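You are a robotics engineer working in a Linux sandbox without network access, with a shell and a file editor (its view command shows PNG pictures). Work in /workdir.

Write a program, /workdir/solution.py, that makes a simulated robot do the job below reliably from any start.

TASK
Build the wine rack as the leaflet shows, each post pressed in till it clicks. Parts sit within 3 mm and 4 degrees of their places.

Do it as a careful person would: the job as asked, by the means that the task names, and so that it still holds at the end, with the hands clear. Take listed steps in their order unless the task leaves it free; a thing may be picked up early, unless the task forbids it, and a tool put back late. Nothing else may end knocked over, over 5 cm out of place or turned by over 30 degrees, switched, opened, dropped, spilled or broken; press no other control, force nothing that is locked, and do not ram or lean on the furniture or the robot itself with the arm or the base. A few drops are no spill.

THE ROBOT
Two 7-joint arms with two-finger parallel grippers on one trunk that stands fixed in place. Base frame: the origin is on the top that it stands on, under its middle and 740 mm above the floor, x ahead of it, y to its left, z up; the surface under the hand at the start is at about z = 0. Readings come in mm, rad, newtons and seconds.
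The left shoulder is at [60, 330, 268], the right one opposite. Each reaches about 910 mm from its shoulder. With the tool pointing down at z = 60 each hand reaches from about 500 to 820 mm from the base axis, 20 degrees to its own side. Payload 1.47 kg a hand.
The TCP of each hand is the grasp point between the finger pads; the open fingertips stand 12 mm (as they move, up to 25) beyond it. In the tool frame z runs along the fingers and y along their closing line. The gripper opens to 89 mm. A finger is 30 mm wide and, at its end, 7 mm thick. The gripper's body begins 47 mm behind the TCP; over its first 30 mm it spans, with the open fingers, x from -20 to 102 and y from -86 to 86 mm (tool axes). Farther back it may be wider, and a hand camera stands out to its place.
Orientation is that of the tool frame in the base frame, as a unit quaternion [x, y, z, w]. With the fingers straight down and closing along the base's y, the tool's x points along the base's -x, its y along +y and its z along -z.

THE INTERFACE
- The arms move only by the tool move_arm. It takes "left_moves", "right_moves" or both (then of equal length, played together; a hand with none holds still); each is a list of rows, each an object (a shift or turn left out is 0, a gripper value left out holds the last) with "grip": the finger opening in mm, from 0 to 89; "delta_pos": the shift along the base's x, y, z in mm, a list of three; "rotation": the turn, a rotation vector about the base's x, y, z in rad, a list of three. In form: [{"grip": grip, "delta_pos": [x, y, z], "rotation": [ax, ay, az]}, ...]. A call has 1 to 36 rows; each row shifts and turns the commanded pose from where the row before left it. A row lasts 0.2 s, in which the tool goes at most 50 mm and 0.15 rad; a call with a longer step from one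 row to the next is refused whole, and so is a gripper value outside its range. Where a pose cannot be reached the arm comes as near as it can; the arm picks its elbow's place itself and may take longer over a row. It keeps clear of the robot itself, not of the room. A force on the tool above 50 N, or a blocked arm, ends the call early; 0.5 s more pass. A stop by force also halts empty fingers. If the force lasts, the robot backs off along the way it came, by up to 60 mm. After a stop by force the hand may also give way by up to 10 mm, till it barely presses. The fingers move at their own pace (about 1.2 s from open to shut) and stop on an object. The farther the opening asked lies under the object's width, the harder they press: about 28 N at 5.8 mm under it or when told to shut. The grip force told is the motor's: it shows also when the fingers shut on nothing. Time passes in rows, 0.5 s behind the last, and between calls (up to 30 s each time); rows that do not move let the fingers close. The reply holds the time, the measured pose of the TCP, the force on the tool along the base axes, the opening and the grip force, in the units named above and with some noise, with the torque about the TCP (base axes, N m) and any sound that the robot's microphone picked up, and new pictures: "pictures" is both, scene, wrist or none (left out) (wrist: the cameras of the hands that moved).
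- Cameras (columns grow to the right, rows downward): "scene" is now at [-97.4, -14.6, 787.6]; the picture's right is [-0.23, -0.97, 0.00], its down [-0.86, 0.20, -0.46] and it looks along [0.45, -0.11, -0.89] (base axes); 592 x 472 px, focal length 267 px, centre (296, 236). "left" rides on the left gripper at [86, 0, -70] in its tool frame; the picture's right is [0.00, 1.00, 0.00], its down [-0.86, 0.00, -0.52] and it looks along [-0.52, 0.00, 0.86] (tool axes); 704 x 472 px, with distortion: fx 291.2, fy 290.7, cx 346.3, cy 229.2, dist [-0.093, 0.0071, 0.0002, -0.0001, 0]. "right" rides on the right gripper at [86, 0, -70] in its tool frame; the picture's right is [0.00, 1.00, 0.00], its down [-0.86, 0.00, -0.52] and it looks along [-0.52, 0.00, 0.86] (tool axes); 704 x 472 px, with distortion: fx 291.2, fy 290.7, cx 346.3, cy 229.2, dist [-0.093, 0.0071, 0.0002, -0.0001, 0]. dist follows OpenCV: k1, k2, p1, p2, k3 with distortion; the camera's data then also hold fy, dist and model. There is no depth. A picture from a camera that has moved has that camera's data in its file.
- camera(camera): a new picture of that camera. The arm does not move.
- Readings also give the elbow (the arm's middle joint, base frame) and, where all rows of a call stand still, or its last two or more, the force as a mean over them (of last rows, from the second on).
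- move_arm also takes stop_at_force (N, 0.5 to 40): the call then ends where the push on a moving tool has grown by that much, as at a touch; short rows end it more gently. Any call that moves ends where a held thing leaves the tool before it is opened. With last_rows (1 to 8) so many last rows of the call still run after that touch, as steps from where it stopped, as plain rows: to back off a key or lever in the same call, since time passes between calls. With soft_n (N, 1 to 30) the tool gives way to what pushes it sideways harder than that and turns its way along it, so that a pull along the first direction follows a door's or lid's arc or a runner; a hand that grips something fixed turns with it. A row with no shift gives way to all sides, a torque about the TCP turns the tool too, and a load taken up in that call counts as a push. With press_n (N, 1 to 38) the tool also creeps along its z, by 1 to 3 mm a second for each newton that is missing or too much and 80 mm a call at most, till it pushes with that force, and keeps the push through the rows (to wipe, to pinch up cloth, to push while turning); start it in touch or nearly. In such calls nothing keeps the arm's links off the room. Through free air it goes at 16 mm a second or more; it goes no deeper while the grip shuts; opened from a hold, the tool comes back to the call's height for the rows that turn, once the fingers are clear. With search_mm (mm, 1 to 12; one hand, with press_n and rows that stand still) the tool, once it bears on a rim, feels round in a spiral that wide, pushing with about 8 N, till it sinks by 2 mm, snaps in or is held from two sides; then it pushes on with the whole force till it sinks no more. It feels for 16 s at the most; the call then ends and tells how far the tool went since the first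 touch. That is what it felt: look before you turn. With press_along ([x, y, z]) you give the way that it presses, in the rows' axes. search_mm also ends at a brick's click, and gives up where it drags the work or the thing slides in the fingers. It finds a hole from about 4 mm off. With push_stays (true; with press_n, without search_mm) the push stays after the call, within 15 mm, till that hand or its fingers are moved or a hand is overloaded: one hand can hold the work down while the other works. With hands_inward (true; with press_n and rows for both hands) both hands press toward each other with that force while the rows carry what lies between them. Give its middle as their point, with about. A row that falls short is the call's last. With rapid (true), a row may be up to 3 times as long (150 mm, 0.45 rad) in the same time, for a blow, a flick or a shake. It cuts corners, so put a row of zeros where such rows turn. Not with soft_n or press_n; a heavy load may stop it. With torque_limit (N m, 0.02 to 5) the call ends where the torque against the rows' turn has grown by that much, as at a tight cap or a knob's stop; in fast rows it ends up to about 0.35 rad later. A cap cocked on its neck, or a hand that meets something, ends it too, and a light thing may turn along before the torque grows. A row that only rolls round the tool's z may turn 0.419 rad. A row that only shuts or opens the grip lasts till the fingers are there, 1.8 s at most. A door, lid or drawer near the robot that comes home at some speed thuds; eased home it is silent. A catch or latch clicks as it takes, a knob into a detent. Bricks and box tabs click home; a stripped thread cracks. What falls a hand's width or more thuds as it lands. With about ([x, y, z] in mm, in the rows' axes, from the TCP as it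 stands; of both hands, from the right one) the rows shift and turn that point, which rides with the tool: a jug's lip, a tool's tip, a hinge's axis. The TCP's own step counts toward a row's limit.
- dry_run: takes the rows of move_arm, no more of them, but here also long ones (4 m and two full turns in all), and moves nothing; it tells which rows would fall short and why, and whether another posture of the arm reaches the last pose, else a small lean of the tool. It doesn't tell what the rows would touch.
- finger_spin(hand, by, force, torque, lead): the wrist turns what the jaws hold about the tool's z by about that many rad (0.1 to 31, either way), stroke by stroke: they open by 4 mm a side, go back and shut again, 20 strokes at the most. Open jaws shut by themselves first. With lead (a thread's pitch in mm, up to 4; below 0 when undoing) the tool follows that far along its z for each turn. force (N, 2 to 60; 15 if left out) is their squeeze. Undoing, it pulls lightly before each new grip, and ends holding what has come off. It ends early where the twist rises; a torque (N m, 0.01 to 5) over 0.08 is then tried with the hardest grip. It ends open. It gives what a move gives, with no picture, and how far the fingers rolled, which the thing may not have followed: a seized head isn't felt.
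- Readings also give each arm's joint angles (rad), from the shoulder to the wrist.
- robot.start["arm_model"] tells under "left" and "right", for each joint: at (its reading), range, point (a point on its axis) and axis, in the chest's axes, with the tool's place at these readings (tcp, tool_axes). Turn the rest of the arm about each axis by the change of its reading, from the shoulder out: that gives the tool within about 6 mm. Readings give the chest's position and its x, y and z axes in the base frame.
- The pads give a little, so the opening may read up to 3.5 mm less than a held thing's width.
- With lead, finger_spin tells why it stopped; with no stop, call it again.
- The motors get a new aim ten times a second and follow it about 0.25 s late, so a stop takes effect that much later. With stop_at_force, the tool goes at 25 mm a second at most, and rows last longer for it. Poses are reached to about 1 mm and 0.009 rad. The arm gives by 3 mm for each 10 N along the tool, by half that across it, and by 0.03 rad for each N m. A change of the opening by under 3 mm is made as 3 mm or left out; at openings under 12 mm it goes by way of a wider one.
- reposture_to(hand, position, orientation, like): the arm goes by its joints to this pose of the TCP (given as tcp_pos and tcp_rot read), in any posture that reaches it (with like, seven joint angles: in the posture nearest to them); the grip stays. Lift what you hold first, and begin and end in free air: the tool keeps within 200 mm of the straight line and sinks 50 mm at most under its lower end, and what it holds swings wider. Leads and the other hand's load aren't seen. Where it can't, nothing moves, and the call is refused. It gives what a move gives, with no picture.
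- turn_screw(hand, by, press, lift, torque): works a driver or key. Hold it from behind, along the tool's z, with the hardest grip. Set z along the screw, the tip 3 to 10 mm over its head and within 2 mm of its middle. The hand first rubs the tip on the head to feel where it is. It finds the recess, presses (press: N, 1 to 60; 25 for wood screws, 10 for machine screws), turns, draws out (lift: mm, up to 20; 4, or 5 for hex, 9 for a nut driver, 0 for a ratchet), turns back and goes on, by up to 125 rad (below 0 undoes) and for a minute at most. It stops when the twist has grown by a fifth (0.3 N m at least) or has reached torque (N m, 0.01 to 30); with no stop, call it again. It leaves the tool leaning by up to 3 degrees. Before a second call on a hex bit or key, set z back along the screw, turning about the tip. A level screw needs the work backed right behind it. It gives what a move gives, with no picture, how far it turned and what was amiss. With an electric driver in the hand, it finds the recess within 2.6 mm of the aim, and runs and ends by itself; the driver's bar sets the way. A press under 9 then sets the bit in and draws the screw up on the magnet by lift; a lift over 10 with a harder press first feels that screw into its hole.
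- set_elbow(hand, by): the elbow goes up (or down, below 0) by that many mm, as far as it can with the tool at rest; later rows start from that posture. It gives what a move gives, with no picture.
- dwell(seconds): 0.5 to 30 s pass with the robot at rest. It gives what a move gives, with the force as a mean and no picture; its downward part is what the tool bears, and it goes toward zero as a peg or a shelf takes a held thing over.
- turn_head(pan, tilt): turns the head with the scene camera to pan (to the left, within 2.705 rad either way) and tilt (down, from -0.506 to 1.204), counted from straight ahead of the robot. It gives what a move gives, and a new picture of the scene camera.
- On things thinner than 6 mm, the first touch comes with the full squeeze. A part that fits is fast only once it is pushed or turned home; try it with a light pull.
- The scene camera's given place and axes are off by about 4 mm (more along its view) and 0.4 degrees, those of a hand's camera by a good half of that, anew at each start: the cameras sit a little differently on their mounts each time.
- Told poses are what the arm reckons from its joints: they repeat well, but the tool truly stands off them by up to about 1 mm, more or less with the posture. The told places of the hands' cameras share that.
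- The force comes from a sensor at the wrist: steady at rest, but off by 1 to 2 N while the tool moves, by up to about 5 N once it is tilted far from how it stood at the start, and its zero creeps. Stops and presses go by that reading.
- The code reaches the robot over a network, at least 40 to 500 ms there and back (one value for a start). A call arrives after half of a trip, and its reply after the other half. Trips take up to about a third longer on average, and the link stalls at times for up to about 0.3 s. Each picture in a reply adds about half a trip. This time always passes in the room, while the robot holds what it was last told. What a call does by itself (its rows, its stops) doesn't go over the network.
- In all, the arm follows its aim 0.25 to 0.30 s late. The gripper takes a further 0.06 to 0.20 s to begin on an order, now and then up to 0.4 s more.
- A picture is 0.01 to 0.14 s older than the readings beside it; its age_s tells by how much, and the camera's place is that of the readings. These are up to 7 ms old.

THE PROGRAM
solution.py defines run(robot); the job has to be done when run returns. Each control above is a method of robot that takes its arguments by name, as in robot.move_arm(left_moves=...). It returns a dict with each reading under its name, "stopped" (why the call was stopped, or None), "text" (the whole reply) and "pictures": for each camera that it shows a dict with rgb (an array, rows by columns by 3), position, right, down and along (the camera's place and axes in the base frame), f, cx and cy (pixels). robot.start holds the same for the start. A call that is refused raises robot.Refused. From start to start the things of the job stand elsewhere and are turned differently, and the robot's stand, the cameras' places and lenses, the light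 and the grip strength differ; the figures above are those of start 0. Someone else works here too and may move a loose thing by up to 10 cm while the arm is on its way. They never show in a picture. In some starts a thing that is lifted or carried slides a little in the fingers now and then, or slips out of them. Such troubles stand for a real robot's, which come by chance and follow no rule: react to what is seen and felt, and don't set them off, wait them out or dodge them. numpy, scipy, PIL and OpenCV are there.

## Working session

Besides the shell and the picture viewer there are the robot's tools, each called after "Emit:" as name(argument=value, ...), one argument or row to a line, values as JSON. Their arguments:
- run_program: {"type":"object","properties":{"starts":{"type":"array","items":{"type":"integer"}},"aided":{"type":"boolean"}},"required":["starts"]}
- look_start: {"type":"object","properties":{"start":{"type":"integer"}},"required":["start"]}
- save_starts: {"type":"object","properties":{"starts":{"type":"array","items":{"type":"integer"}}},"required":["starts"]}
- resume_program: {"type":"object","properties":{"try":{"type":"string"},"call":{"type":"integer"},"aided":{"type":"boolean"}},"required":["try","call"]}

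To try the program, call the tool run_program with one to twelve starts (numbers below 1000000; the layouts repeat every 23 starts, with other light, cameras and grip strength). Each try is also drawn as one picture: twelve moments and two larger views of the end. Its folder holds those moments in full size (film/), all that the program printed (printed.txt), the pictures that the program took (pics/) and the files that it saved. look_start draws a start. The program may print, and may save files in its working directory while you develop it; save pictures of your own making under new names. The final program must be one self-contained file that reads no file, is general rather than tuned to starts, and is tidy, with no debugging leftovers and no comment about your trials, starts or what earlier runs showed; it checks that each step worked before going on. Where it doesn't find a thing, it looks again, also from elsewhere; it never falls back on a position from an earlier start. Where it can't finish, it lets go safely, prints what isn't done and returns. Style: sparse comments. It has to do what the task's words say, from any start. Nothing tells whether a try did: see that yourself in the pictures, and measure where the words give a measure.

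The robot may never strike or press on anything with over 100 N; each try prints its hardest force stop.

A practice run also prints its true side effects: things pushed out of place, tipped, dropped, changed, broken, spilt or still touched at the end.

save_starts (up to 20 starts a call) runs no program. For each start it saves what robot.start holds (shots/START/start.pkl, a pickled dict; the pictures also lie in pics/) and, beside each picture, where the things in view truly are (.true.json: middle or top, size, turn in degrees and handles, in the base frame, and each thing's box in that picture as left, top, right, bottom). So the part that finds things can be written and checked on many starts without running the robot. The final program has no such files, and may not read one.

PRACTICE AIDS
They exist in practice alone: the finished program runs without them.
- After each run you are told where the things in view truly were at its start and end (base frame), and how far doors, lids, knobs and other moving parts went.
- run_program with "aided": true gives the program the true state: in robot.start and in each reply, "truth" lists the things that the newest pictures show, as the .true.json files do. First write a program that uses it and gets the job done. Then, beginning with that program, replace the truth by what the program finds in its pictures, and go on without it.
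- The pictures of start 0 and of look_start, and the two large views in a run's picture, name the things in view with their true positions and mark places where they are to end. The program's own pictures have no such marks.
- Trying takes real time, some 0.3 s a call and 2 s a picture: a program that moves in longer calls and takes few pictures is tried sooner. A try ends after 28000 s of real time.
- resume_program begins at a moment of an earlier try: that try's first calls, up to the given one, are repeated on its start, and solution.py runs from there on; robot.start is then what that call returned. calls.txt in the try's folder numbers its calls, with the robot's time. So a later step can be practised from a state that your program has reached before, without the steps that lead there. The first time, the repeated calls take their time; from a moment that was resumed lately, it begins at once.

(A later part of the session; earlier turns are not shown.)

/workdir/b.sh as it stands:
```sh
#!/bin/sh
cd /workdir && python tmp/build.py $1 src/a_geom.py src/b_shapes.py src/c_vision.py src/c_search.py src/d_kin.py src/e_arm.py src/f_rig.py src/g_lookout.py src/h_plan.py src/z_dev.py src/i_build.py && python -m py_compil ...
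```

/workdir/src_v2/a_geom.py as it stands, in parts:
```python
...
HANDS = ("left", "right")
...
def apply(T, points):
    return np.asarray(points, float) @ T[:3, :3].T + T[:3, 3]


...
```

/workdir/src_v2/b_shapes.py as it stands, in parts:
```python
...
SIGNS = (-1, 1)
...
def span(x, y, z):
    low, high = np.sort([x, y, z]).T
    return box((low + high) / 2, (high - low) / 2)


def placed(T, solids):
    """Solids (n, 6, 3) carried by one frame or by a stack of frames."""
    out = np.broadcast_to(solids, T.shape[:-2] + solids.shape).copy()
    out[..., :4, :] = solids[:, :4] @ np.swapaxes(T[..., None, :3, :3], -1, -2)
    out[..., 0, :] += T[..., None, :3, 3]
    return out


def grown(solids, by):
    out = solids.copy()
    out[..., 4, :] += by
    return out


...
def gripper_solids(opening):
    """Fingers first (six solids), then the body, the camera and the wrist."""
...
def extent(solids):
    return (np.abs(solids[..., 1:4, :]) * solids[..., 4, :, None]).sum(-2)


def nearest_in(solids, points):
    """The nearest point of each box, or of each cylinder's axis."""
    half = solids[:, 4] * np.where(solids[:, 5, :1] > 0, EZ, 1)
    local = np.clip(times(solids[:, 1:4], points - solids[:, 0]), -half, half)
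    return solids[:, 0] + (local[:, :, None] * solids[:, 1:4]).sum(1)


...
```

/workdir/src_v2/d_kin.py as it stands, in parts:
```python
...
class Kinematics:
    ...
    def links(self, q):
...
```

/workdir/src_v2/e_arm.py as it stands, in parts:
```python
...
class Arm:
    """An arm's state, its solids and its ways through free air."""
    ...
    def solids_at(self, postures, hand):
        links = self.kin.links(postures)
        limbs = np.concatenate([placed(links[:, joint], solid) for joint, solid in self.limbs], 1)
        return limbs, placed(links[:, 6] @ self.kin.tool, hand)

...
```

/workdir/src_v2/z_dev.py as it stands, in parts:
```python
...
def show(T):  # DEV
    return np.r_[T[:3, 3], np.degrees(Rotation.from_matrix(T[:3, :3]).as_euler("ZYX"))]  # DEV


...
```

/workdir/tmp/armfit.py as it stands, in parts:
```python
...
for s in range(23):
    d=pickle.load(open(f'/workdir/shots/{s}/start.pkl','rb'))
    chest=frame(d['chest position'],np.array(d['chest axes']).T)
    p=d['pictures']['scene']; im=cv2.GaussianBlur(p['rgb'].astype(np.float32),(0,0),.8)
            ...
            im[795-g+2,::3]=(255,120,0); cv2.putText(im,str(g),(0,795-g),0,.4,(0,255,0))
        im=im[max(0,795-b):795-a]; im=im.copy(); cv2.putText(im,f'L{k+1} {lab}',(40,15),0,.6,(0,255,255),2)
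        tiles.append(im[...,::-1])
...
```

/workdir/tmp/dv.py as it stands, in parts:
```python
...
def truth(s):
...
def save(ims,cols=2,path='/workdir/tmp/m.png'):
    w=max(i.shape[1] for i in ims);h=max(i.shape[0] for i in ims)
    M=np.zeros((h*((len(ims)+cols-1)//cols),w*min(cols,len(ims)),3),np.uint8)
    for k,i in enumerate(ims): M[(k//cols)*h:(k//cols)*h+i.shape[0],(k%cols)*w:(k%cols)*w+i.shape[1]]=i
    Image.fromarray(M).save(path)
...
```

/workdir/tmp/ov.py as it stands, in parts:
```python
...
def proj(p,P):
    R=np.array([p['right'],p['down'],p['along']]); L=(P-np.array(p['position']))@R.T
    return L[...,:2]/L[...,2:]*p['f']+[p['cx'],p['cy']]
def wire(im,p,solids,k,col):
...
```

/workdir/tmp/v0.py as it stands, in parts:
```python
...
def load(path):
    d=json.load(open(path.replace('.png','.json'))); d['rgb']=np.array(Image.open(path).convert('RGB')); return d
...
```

Emit:
run_program(
  starts=[0],
)

```text
start 0: the program ran to its end; ended at 402 s after 270 calls; force stops 0; side effects: none; picture: runs/022_start0/film.png
truly, at the start (base frame, mm): wine rack base middle [338.0, -184.0, 18.0], turned 58.0 degrees; neck rail middle [314.0, 33.0, 18.0], turned -2.0 degrees; bottle rail middle [301.0, -393.0, 18.0], turned -1.0 degrees; neck rail middle [92.0, 71.0, 18.0], turned -97.0 degrees; bottle rail middle [182.0, -448.0, 18.0], turned 4.0 degrees; neck rail middle [495.0, 118.0, 18.0], turned -3.0 degrees; bottle rail middle [328.0, -506.0, 18.0], turned 3.0 degrees; top bar middle [279.0, 330.0, 11.0], turned -41.0 degrees; top bar middle [294.0, -710.0, 16.0], turned 132.0 degrees; rack post middle [195.0, 185.0, 51.0], turned -90.0 degrees; rack post middle [260.0, 185.0, 51.0], turned -90.0 degrees; rack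 post middle [195.0, -565.0, 51.0], turned -90.0 degrees; rack post middle [260.0, -565.0, 51.0], turned -90.0 degrees; rack post middle [325.0, 185.0, 51.0], turned -90.0 degrees; rack post middle [390.0, 185.0, 51.0], turned -90.0 degrees; rack post middle [325.0, -565.0, 51.0], turned -90.0 degrees
truly, at the end (base frame, mm): wine rack base middle [338.0, -184.0, 18.0], turned 58.0 degrees; neck rail middle [314.0, 33.0, 18.0], turned -2.0 degrees; bottle rail middle [301.0, -393.0, 18.0], turned -1.0 degrees; neck rail middle [92.0, 71.0, 18.0], turned -97.0 degrees; bottle rail middle [182.0, -448.0, 18.0], turned 4.0 degrees; neck rail middle [495.0, 118.0, 18.0], turned -3.0 degrees; bottle rail middle [328.0, -506.0, 18.0], turned 3.0 degrees; top bar middle [279.0, 330.0, 11.0], turned -41.0 degrees; top bar middle [294.0, -710.0, 16.0], turned 132.0 degrees; rack post middle [195.0, 185.0, 51.0], turned -90.0 degrees; rack post middle [260.0, 185.0, 51.0], turned -90.0 degrees; rack post middle [260.0, -565.0, 51.0], turned -90.0 degrees; rack post middle [325.0, 185.0, 51.0], turned -90.0 degrees; rack post middle [390.0, 185.0, 51.0], turned -90.0 degrees; rack post middle [325.0, -565.0, 51.0], turned -90.0 degrees; rack post middle [390.0, -565.0, 51.0], turned -90.0 degrees
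```

```bash
cd /workdir && ./b.sh && cd tmp && cat > lf.py <<'EOF'
from ov import *
D=pickle.load(open('/workdir/runs/022_start0/limbs.pkl','rb'))
d=pickle.load(open('/workdir/shots/0/start.pkl','rb')); arm=Arm('right',d)
COL=[(255,0,0),(0,160,0),(0,0,255),(200,120,0),(200,0,200),(0,160,160)]
def overlay(i,k=1.3):
    q,o,p=D[i]; im=cv2.resize(p['rgb'],None,fx=k,fy=k,interpolation=cv2.INTER_CUBIC)
    limbs,hand=arm.solids_at(q[None],gripper_solids(o))
    for (j,_),s in zip(arm.limbs,limbs[0]): wire(im,p,s[None],k,COL[j])
    wire(im,p,hand[0,-4:],k,(90,90,90))
    return im
if __name__=='__main__':
    save([overlay(int(i)) for i in sys.argv[1:]],2)
EOF
python lf.py 0 1 2 3 4 5
```

```text
2118 solution.py
```

View /workdir/tmp/m.png

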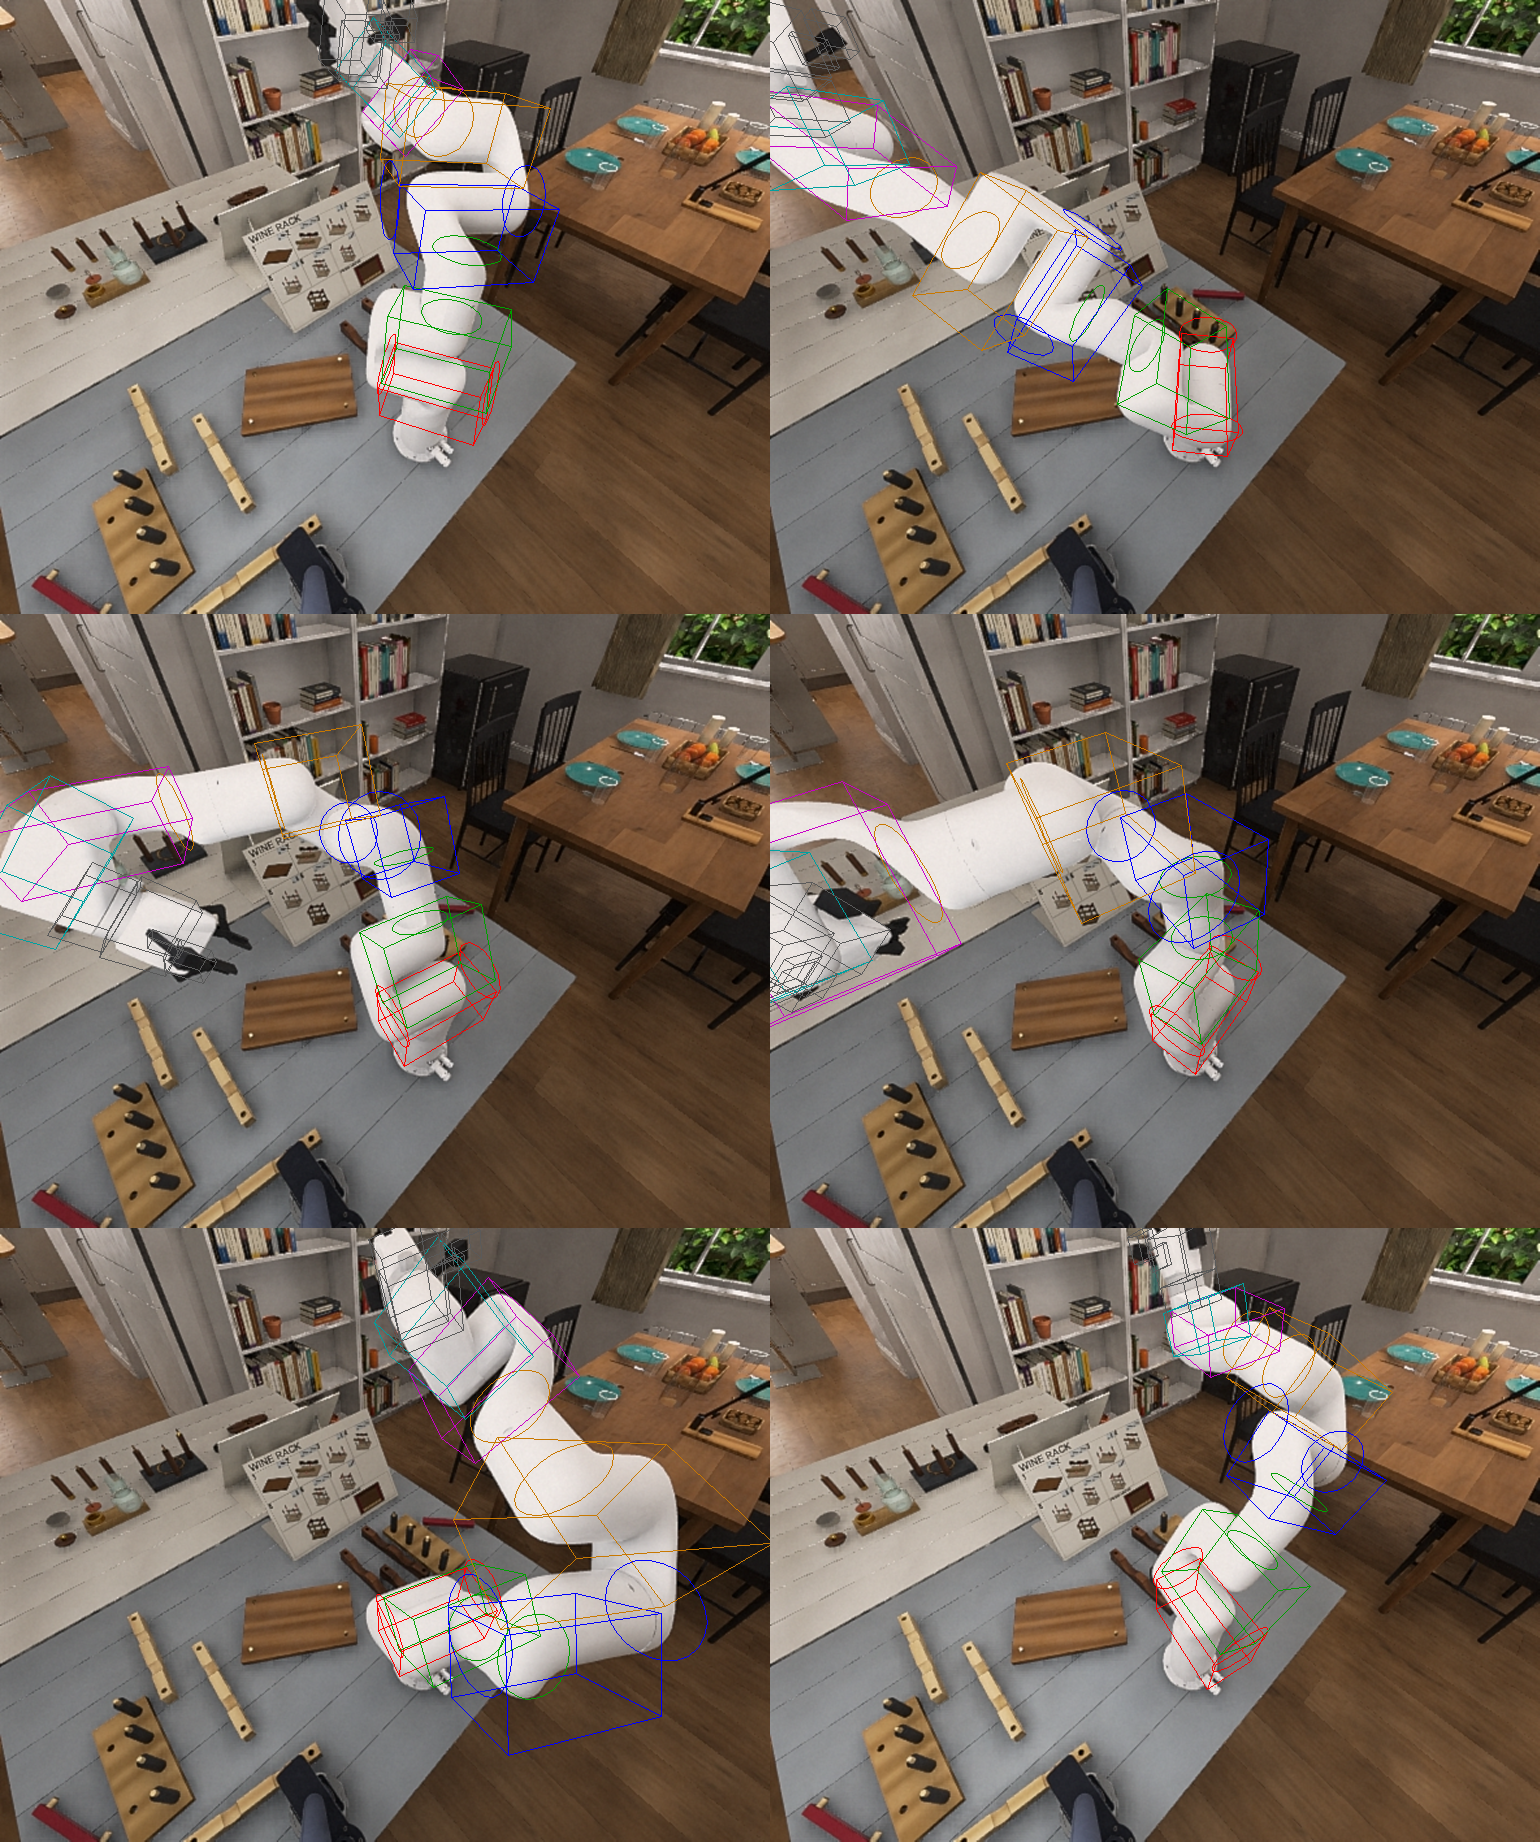

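```bash
cd /workdir/tmp && cat > lc.py <<'EOF'
from lf import *
ims=np.array([cv2.GaussianBlur(p['rgb'].astype(np.float32),(0,0),.6) for _,_,p in D])
cover=[]
for q,o,p in D:
    m=np.zeros(ims.shape[1:3],np.uint8)
    limbs,hand=arm.solids_at(q[None],gripper_solids(o))
    for s in grown(np.concatenate([limbs[0],hand[0],arm.column]),25):
        C=np.array(list(itertools.product(SIGNS,repeat=3))); P=s[0]+(C*s[4])@s[1:4]
        if ((P-p['position'])@p['along']).min()<20: continue
        cv2.fillConvexPoly(m,cv2.convexHull(np.round(proj(p,P)).astype(np.int32)),1)
    cover.append(m>0)
cover=np.array(cover)
bg=np.nanmedian(np.where(cover[...,None],np.nan,ims),0)
nb=np.isnan(bg[...,0]); 
dark=np.take_along_axis(ims,np.argsort(ims[...,2],0)[2][None,...,None].repeat(3,-1),0)[0]
bg[nb]=dark[nb]
masks=[]
for im in ims:
    d=np.abs(im-bg).max(-1); white=(im[...,2]>95)&(im[...,0]/im[...,2]<1.22)&(im[...,0]/im[...,2]>1.0)
    m=(d>22)&white|(nb&white)|(im[...,2]>185)&white
    m=cv2.morphologyEx(m.astype(np.uint8),cv2.MORPH_CLOSE,np.ones((3,3)))
    masks.append(m>0)
masks=np.array(masks); np.save('masks.npy',masks)
save([bg.astype(np.uint8)]+[(ims[i]*np.where(masks[i][...,None],[1,.5,.5],1)).astype(np.uint8) for i in range(8)],3)
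EOF
python lc.py 2>&1 | tail -3
```

```text
/workdir/tmp/lc.py:13: RuntimeWarning: All-NaN slice encountered
  bg=np.nanmedian(np.where(cover[...,None],np.nan,ims),0)
```

View /workdir/tmp/m.png

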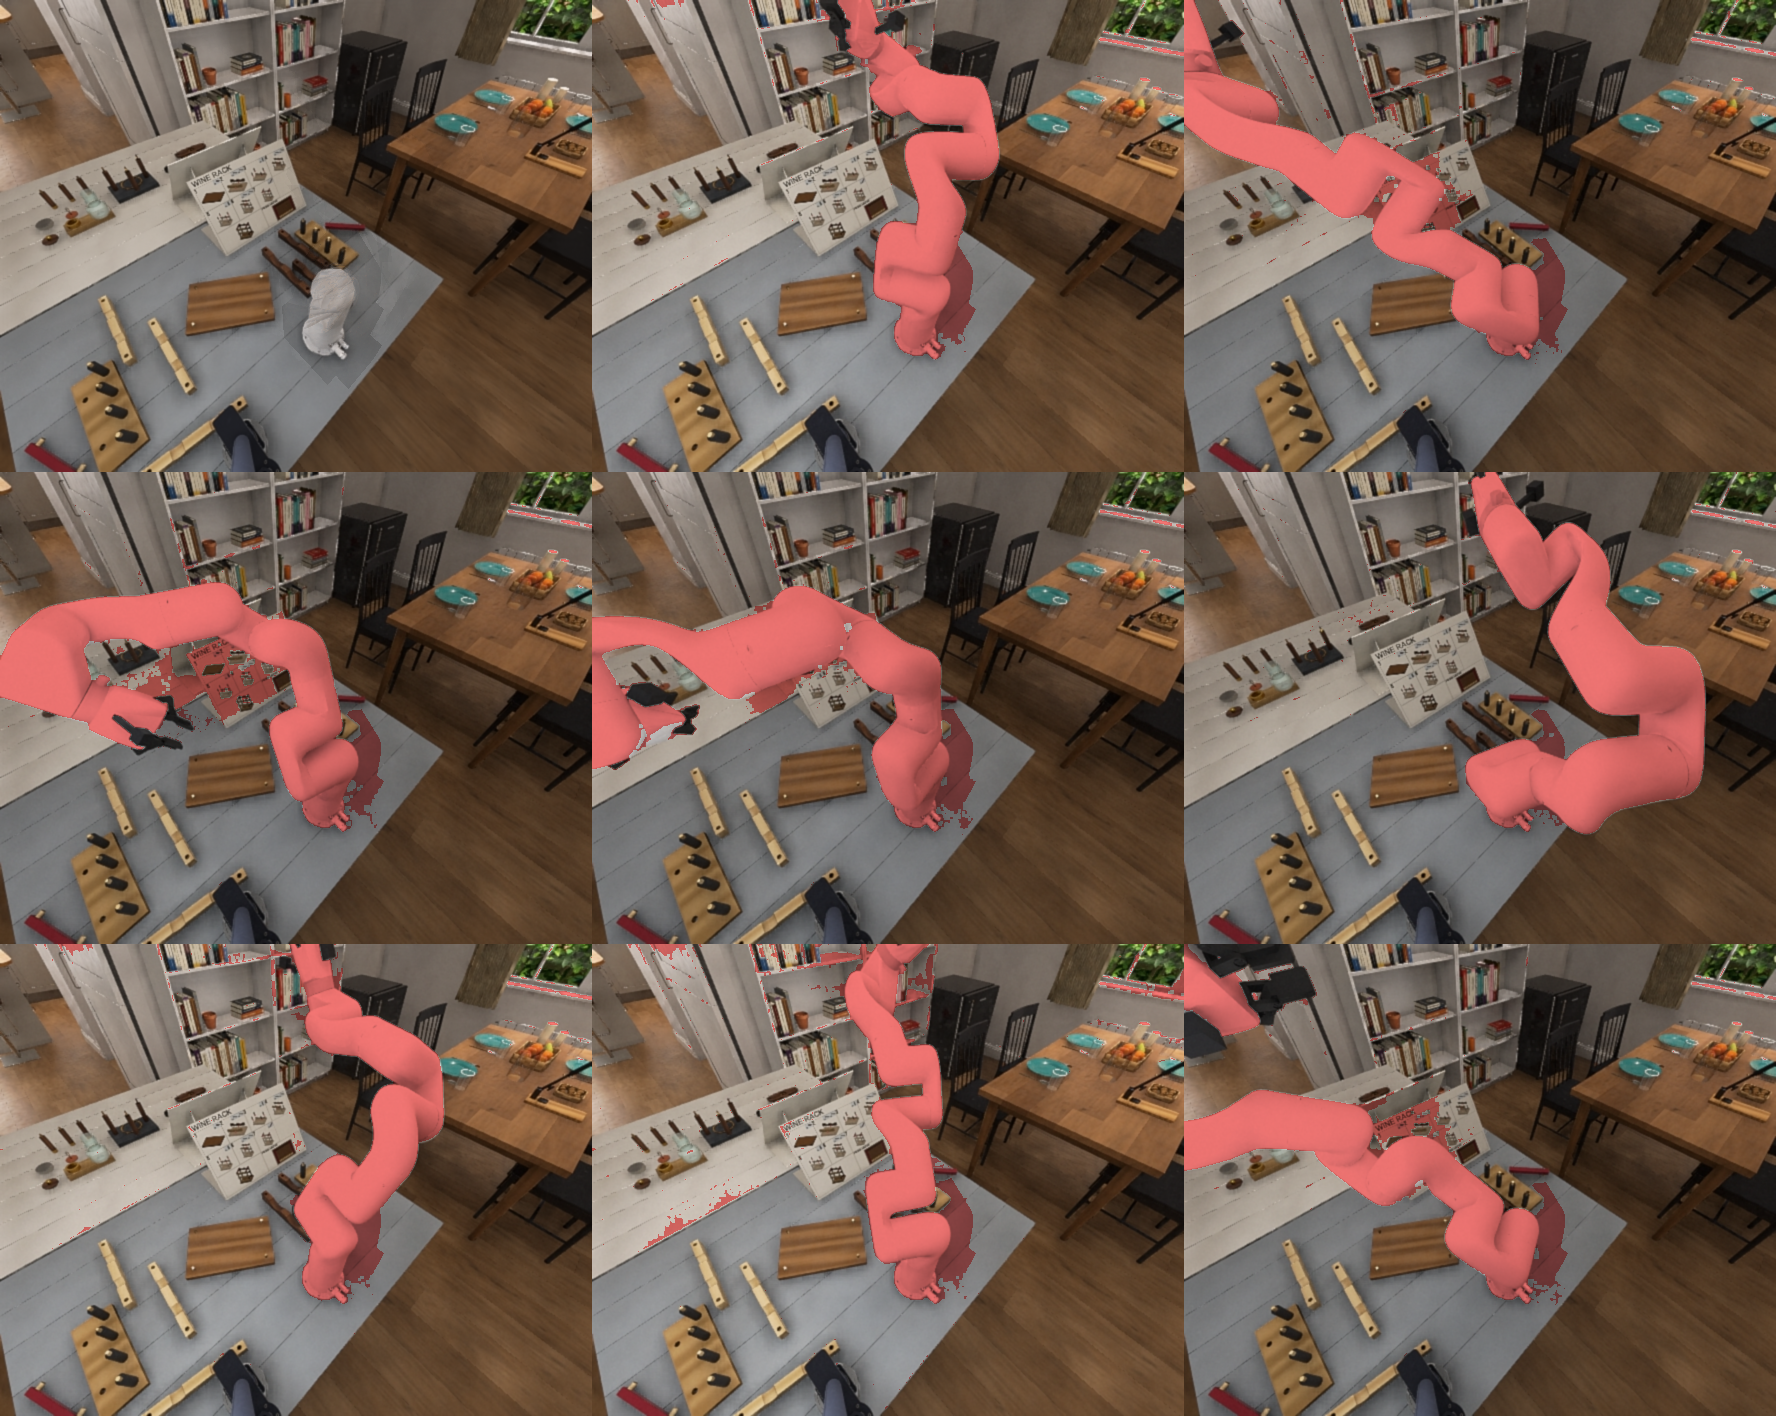

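```bash
cd /workdir/tmp && cat > lc2.py <<'EOF'
from lf import *
masks=np.load('masks.npy')
for m,(q,o,p) in zip(masks,D):
    m&=~((np.indices(m.shape)[0]>230)&(p['rgb'][...,2]<135))
grid=np.stack(np.meshgrid(np.arange(-200,161,4.),np.arange(-160,161,4.),np.arange(-200,900,4.),indexing='ij'),-1)
zr={0:(-160,110),1:(-110,290),2:(160,400),3:(200,560),4:(440,730),5:(550,800)}
tiles=[]; K=arm.kin; Z=1.5
for k,(a,b) in zr.items():
    sel=(grid[0,0,:,2]>=a)&(grid[0,0,:,2]<=b); G=grid[:,:,sel]; out=np.zeros(G.shape[:3]); n=out.copy()
    for m,(q,o,p) in zip(masks,D):
        P=apply(K.links(q)[k],G+K.shoulder); uv=np.round(proj(p,P)).astype(int)
        ok=(uv[...,0]>=0)&(uv[...,0]<m.shape[1])&(uv[...,1]>=0)&(uv[...,1]<m.shape[0])&((P-p['position'])@p['along']>20); uv[~ok]=0
        out+=ok&~m[uv[...,1],uv[...,0]]; n+=ok
    f=np.where(n>=8,out/np.maximum(n,1),1); z0=G[0,0,0,2]; z1=G[0,0,-1,2]
    np.savez(f'carve{k}.npz',G=G,f=f)
    for axn,lab,o in ((1,'x',200),(0,'y',160)):
        m=f.min(axn).T[::-1]
        im=cv2.applyColorMap(np.clip(255-m*255*5,0,255).astype(np.uint8),cv2.COLORMAP_HOT)
        im=cv2.resize(im,None,fx=4,fy=4,interpolation=cv2.INTER_NEAREST)
        for g in range(-200,200,50):
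            if 0<=g+o+2<im.shape[1]: im[::3,g+o+2]=(255,120,0) if g else (0,255,0)
        for g in range(-250,900,50):
            if z0<=g<=z1: im[int(z1-g+2),::3]=(255,120,0); cv2.putText(im,str(g),(0,int(z1-g)),0,.4,(0,255,0))
        for j,s in arm.limbs:
            if j==k:
                c=s[0,0]-K.shoulder; e=extent(s)[0]; i=1-axn
                cv2.rectangle(im,(int(c[i]-e[i]+o+2),int(z1-c[2]-e[2]+2)),(int(c[i]+e[i]+o+2),int(z1-c[2]+e[2]+2)),(255,0,255),1)
        cv2.putText(im,f'L{k+1} {lab}',(40,15),0,.6,(0,255,255),2)
        tiles.append(im[...,::-1])
save(tiles,4)
EOF
python lc2.py
```

```text
(no output)
```

View /workdir/tmp/m.png

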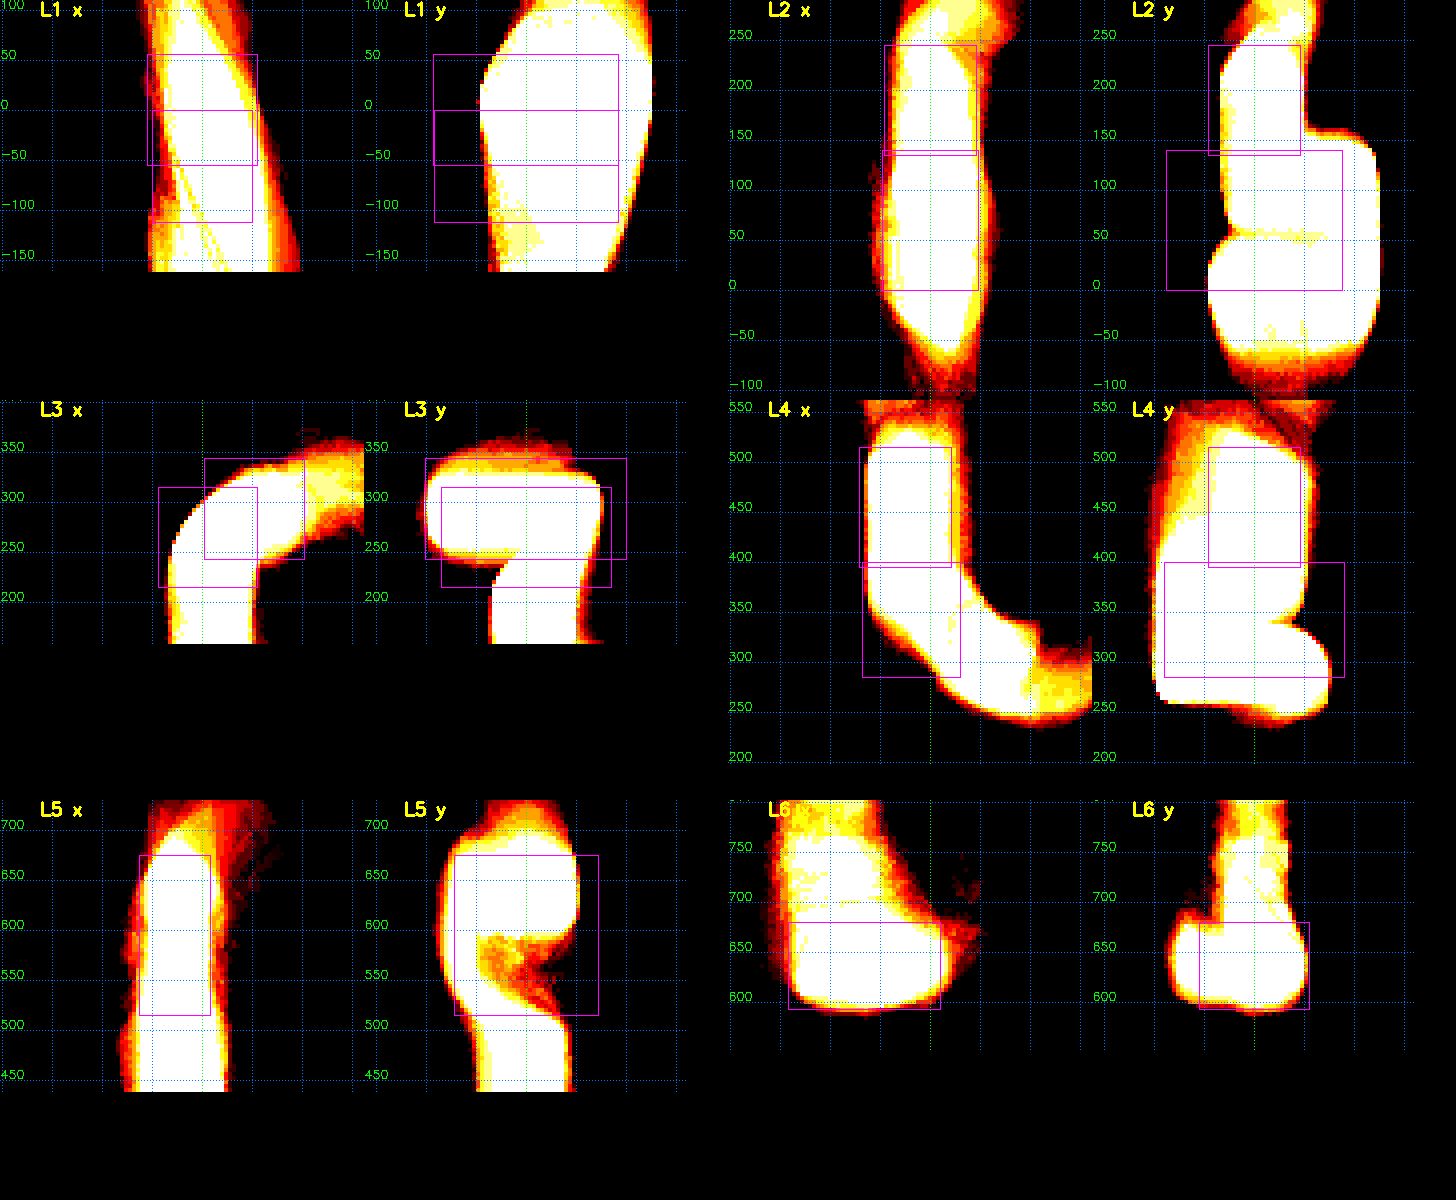

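```bash
cd /workdir/tmp && cat > sh1.py <<'EOF'
from fake import *
for s in range(23):
    b=[p for p in truth(s) if p.kind=='base'][0]
    top=placed(b.pose,np.array([span((-125,125),(-76,76),(200,254))]))
    d=pickle.load(open(f'/workdir/shots/{s}/start.pkl','rb')); o=[]
    for h in HANDS:
        a=Arm(h,d); p=nearest_in(top,a.kin.shoulder[None])[0]-a.kin.shoulder
        o+=[round(np.hypot(*p[:2])),round(np.degrees(np.arctan2(p[1]*a.side,p[0])))]
    print(s,show(b.pose)[[0,1,3]].round(),o)
EOF
python sh1.py; cat p1.py; cat p1all.sh
```

```text
0 [ 338. -184.   58.] [462, -53, 168, -29]
1 [234.  81.  93.] [158, -55, 301, -70]
2 [238. -95. -26.] [318, -72, 213, -64]
3 [261. 117. -10.] [148, -52, 399, -80]
4 [338. 130. -73.] [197, -31, 400, -53]
5 [280.  85. -69.] [187, -56, 333, -54]
6 [471. 110. 179.] [320, -26, 464, -52]
7 [206. -84.  67.] [297, -65, 159, -67]
8 [296. 175. 175.] [136, -30, 453, -77]
9 [ 257.  -35. -134.] [319, -44, 224, -46]
10 [389. 255.  -3.] [208, -3, 553, -69]
11 [405. 136.  92.] [274, -15, 435, -51]
12 [462.   7.   2.] [372, -43, 379, -43]
13 [426. -10.  84.] [368, -34, 344, -36]
14 [339. 108. -87.] [221, -27, 374, -56]
15 [347. 174.  96.] [202, -11, 434, -59]
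16 [347.  60. 110.] [248, -46, 357, -44]
17 [290. 167. -76.] [140, -25, 403, -62]
18 [ 299. -133. -178.] [407, -74, 165, -45]
19 [309.  63. 174.] [222, -53, 350, -71]
20 [293. -19. -38.] [279, -49, 313, -52]
21 [ 390. -133.   66.] [445, -46, 239, -28]
22 [ 246.   50. -139.] [257, -49, 279, -60]
from fake import *
import g_lookout,h_plan,i_build; from i_build import *
for m in (g_lookout,h_plan,i_build): m.report=c_search.report; m.show=show; m.CALLS=[0]
def world(s):
    B=Builder(Fake(s)); B.parts=truth(s); s%=23
    for p in B.parts:
        if p.kind=='top bar' and p.tilt==90: p.pose=p.pose@frame([0,0,0])
    if s==12: B.parts.append(Part('top bar',frame([144,-484,16])@turn(EZ,1.3)@turn(EX,np.pi)))
    B.rack={0:p for p in B.parts if p.kind=="base"}; B.scenery=span((730,1500),(-1500,1500),(0,330))[None]
    return B
def sim(s,verbose=True):
    B=world(s); out=[]; t0=time.time()
    for a in B.arms: B.park(a)
    for n in range(1,17):
        kind=B.steps[n][0]; t=time.time(); c=B.plan_fetch([p for p in B.loose() if p.kind==kind],B.seat(n))
        if not c: out.append('NONE '+kind+str([show(p.pose) for p in B.loose() if p.kind==kind])); break
        part,h=c; a=h.arm; g=show(h.grasp.pose@DOWNWARD); tp=time.time()-t
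        try:
            B.park(B.other(a)); B.grip(a,h.opening); B.travel(a,h.posture); B.move(a,h.tool); B.grip(a,0)
            a.held,a.grasp,a.in_hand=part,h.grasp,inverse(h.grasp.pose); B.move(a,shifted(h.tool,HOVER*way_out(h.tool)))
            put=B.seat_hold(a,kind,B.seat(n),a.grasp); rel=''
            if not put:
                gv,tk=B.plan_meeting(a,part,a.grasp,B.seat(n)); b=tk.arm
                B.travel(a,gv.posture); B.move(a,gv.tool); B.grip(b,44); B.travel(b,tk.posture); B.move(b,tk.tool)
                a.held=None; b.held,b.grasp,b.in_hand=part,tk.grasp,inverse(tk.grasp.pose); B.move(a,a.pose@frame(-70*EZ)); B.park(a); a=b
                put=B.seat_hold(a,kind,B.seat(n),a.grasp); rel=' RELAY %s %s'%(np.round(gv.tool[:3,3]),np.round(show(tk.grasp.pose@DOWNWARD)))
            B.travel(a,put.posture); B.move(a,put.tool); a.held=None; part.pose=B.seat(n); B.rack[n]=part; B.grip(a,44); B.move(a,shifted(put.tool,90*EZ))
        except Exception as e:
            import traceback; out.append('FAIL %s %r'%(kind,e)); break
        out.append('%s%s(%.0f,%.0f°,o%.0f c%.1f/%.1f %.0fs)%s'%(kind[0],h.arm.name[0].upper(),g[0] if kind!='post' else g[2],g[4],h.opening,h.cost,put.cost,tp,rel))
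    print(s,'cpu %.0f robot %.0f'%(time.time()-t0,B.robot.t),' '.join(out),flush=True)
if __name__=='__main__':
    for s in map(int,sys.argv[1:]): sim(s)
(timeout 560 python p1.py 0 1 2 3 4 5 6 7 8 9 10 11 > p1a.txt 2>&1 &  timeout 560 python p1.py 12 13 14 15 16 17 18 19 20 21 22 > p1b.txt 2>&1; wait); cat p1a.txt p1b.txt | awk '{n=gsub(/RELAY/,"RELAY"); f=index($0,"FAIL"); g=index($0,"NONE"); printf "%s(cpu %s, t %s, relay %d) %s%s; ", $1,$3,$5,n,(f?substr($0,f,100):""),(g?substr($0,g,200):"")}' | cut -c1-2000
```

```bash
cd /workdir/tmp && cat ed.py; cat e9.py | head -50; python - <<'EOF'
import pickle
E=pickle.load(open('/workdir/runs/018_start0/env.pkl','rb'))
print(len(E)); 
for e in E[:3]: print(e[-1][:600])
import collections
print(collections.Counter(str(e[-1])[:90] for e in E if e[0]=='real'))
EOF
```

```text
def sub(path, *pairs):
    s=open('/workdir/src/'+path).read()
    for a,b in zip(pairs[::2],pairs[1::2]):
        assert s.count(a)==1,(s.count(a),a)
        s=s.replace(a,b)
    open('/workdir/src/'+path,'w').write(s)
def between(path,a,b,new):
    s=open('/workdir/src/'+path).read()
    assert s.count(a)==1,(s.count(a),a)
    i=s.index(a); j=s.index(b,i+1) if b else len(s)
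    open('/workdir/src/'+path,'w').write(s[:i]+new+s[j:])
from fake import *
rows=pickle.load(open('env_rows.pkl','rb'))
H=gripper_solids(22)
for g in ([25,25,25],[20,60,25],[20,65,40],[10,60,40],[15,55,45],[15,65,50]):
    d=[]
    for T,O in rows:
        O=O.copy(); O[:2,4]+=8; O[[2,4],4]+=g; O[3,4]+=[g[0],g[0],g[1]]; O[5:10,4]+=25
        d.append(clearance(placed(T,H)[None],O[:10],300)[0])
    print(g,np.percentile(d,[0,10,25,50,75,90,97,100]).round())
    if g==[15,65,50]:
      for (T,O),x in zip(rows,d):
        if x>-5: print(show(T).round(),round(x))
772
left hand would fall short: row 25, 26, 27, 28, 29, 30, 31, 32, 33, 34 (row 25: the arm would meet the robot's body; short by 8.0 mm and 0.0 rad; no clear posture reaches the last pose from here)
left hand would fall short: row 30, 31, 32, 33, 34 (row 30: the arm would meet the robot's body; short by 5.0 mm and 0.0 rad; no clear posture reaches the last pose from here)
left hand would fall short: row 15, 16, 17, 18, 19, 20, 21, 22, 23, 24, 25, 26, 27, 28, 29, 30, 31, 32, 33, 34 (row 15: the arm would meet the other arm; short by 8.0 mm and 0.0 rad; no clear posture reaches the last pose from here)
Counter({'[]': 626, '["left hand out of reach, approached as far as the arm can: row 1 (row 1: the arm would me': 2})
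```

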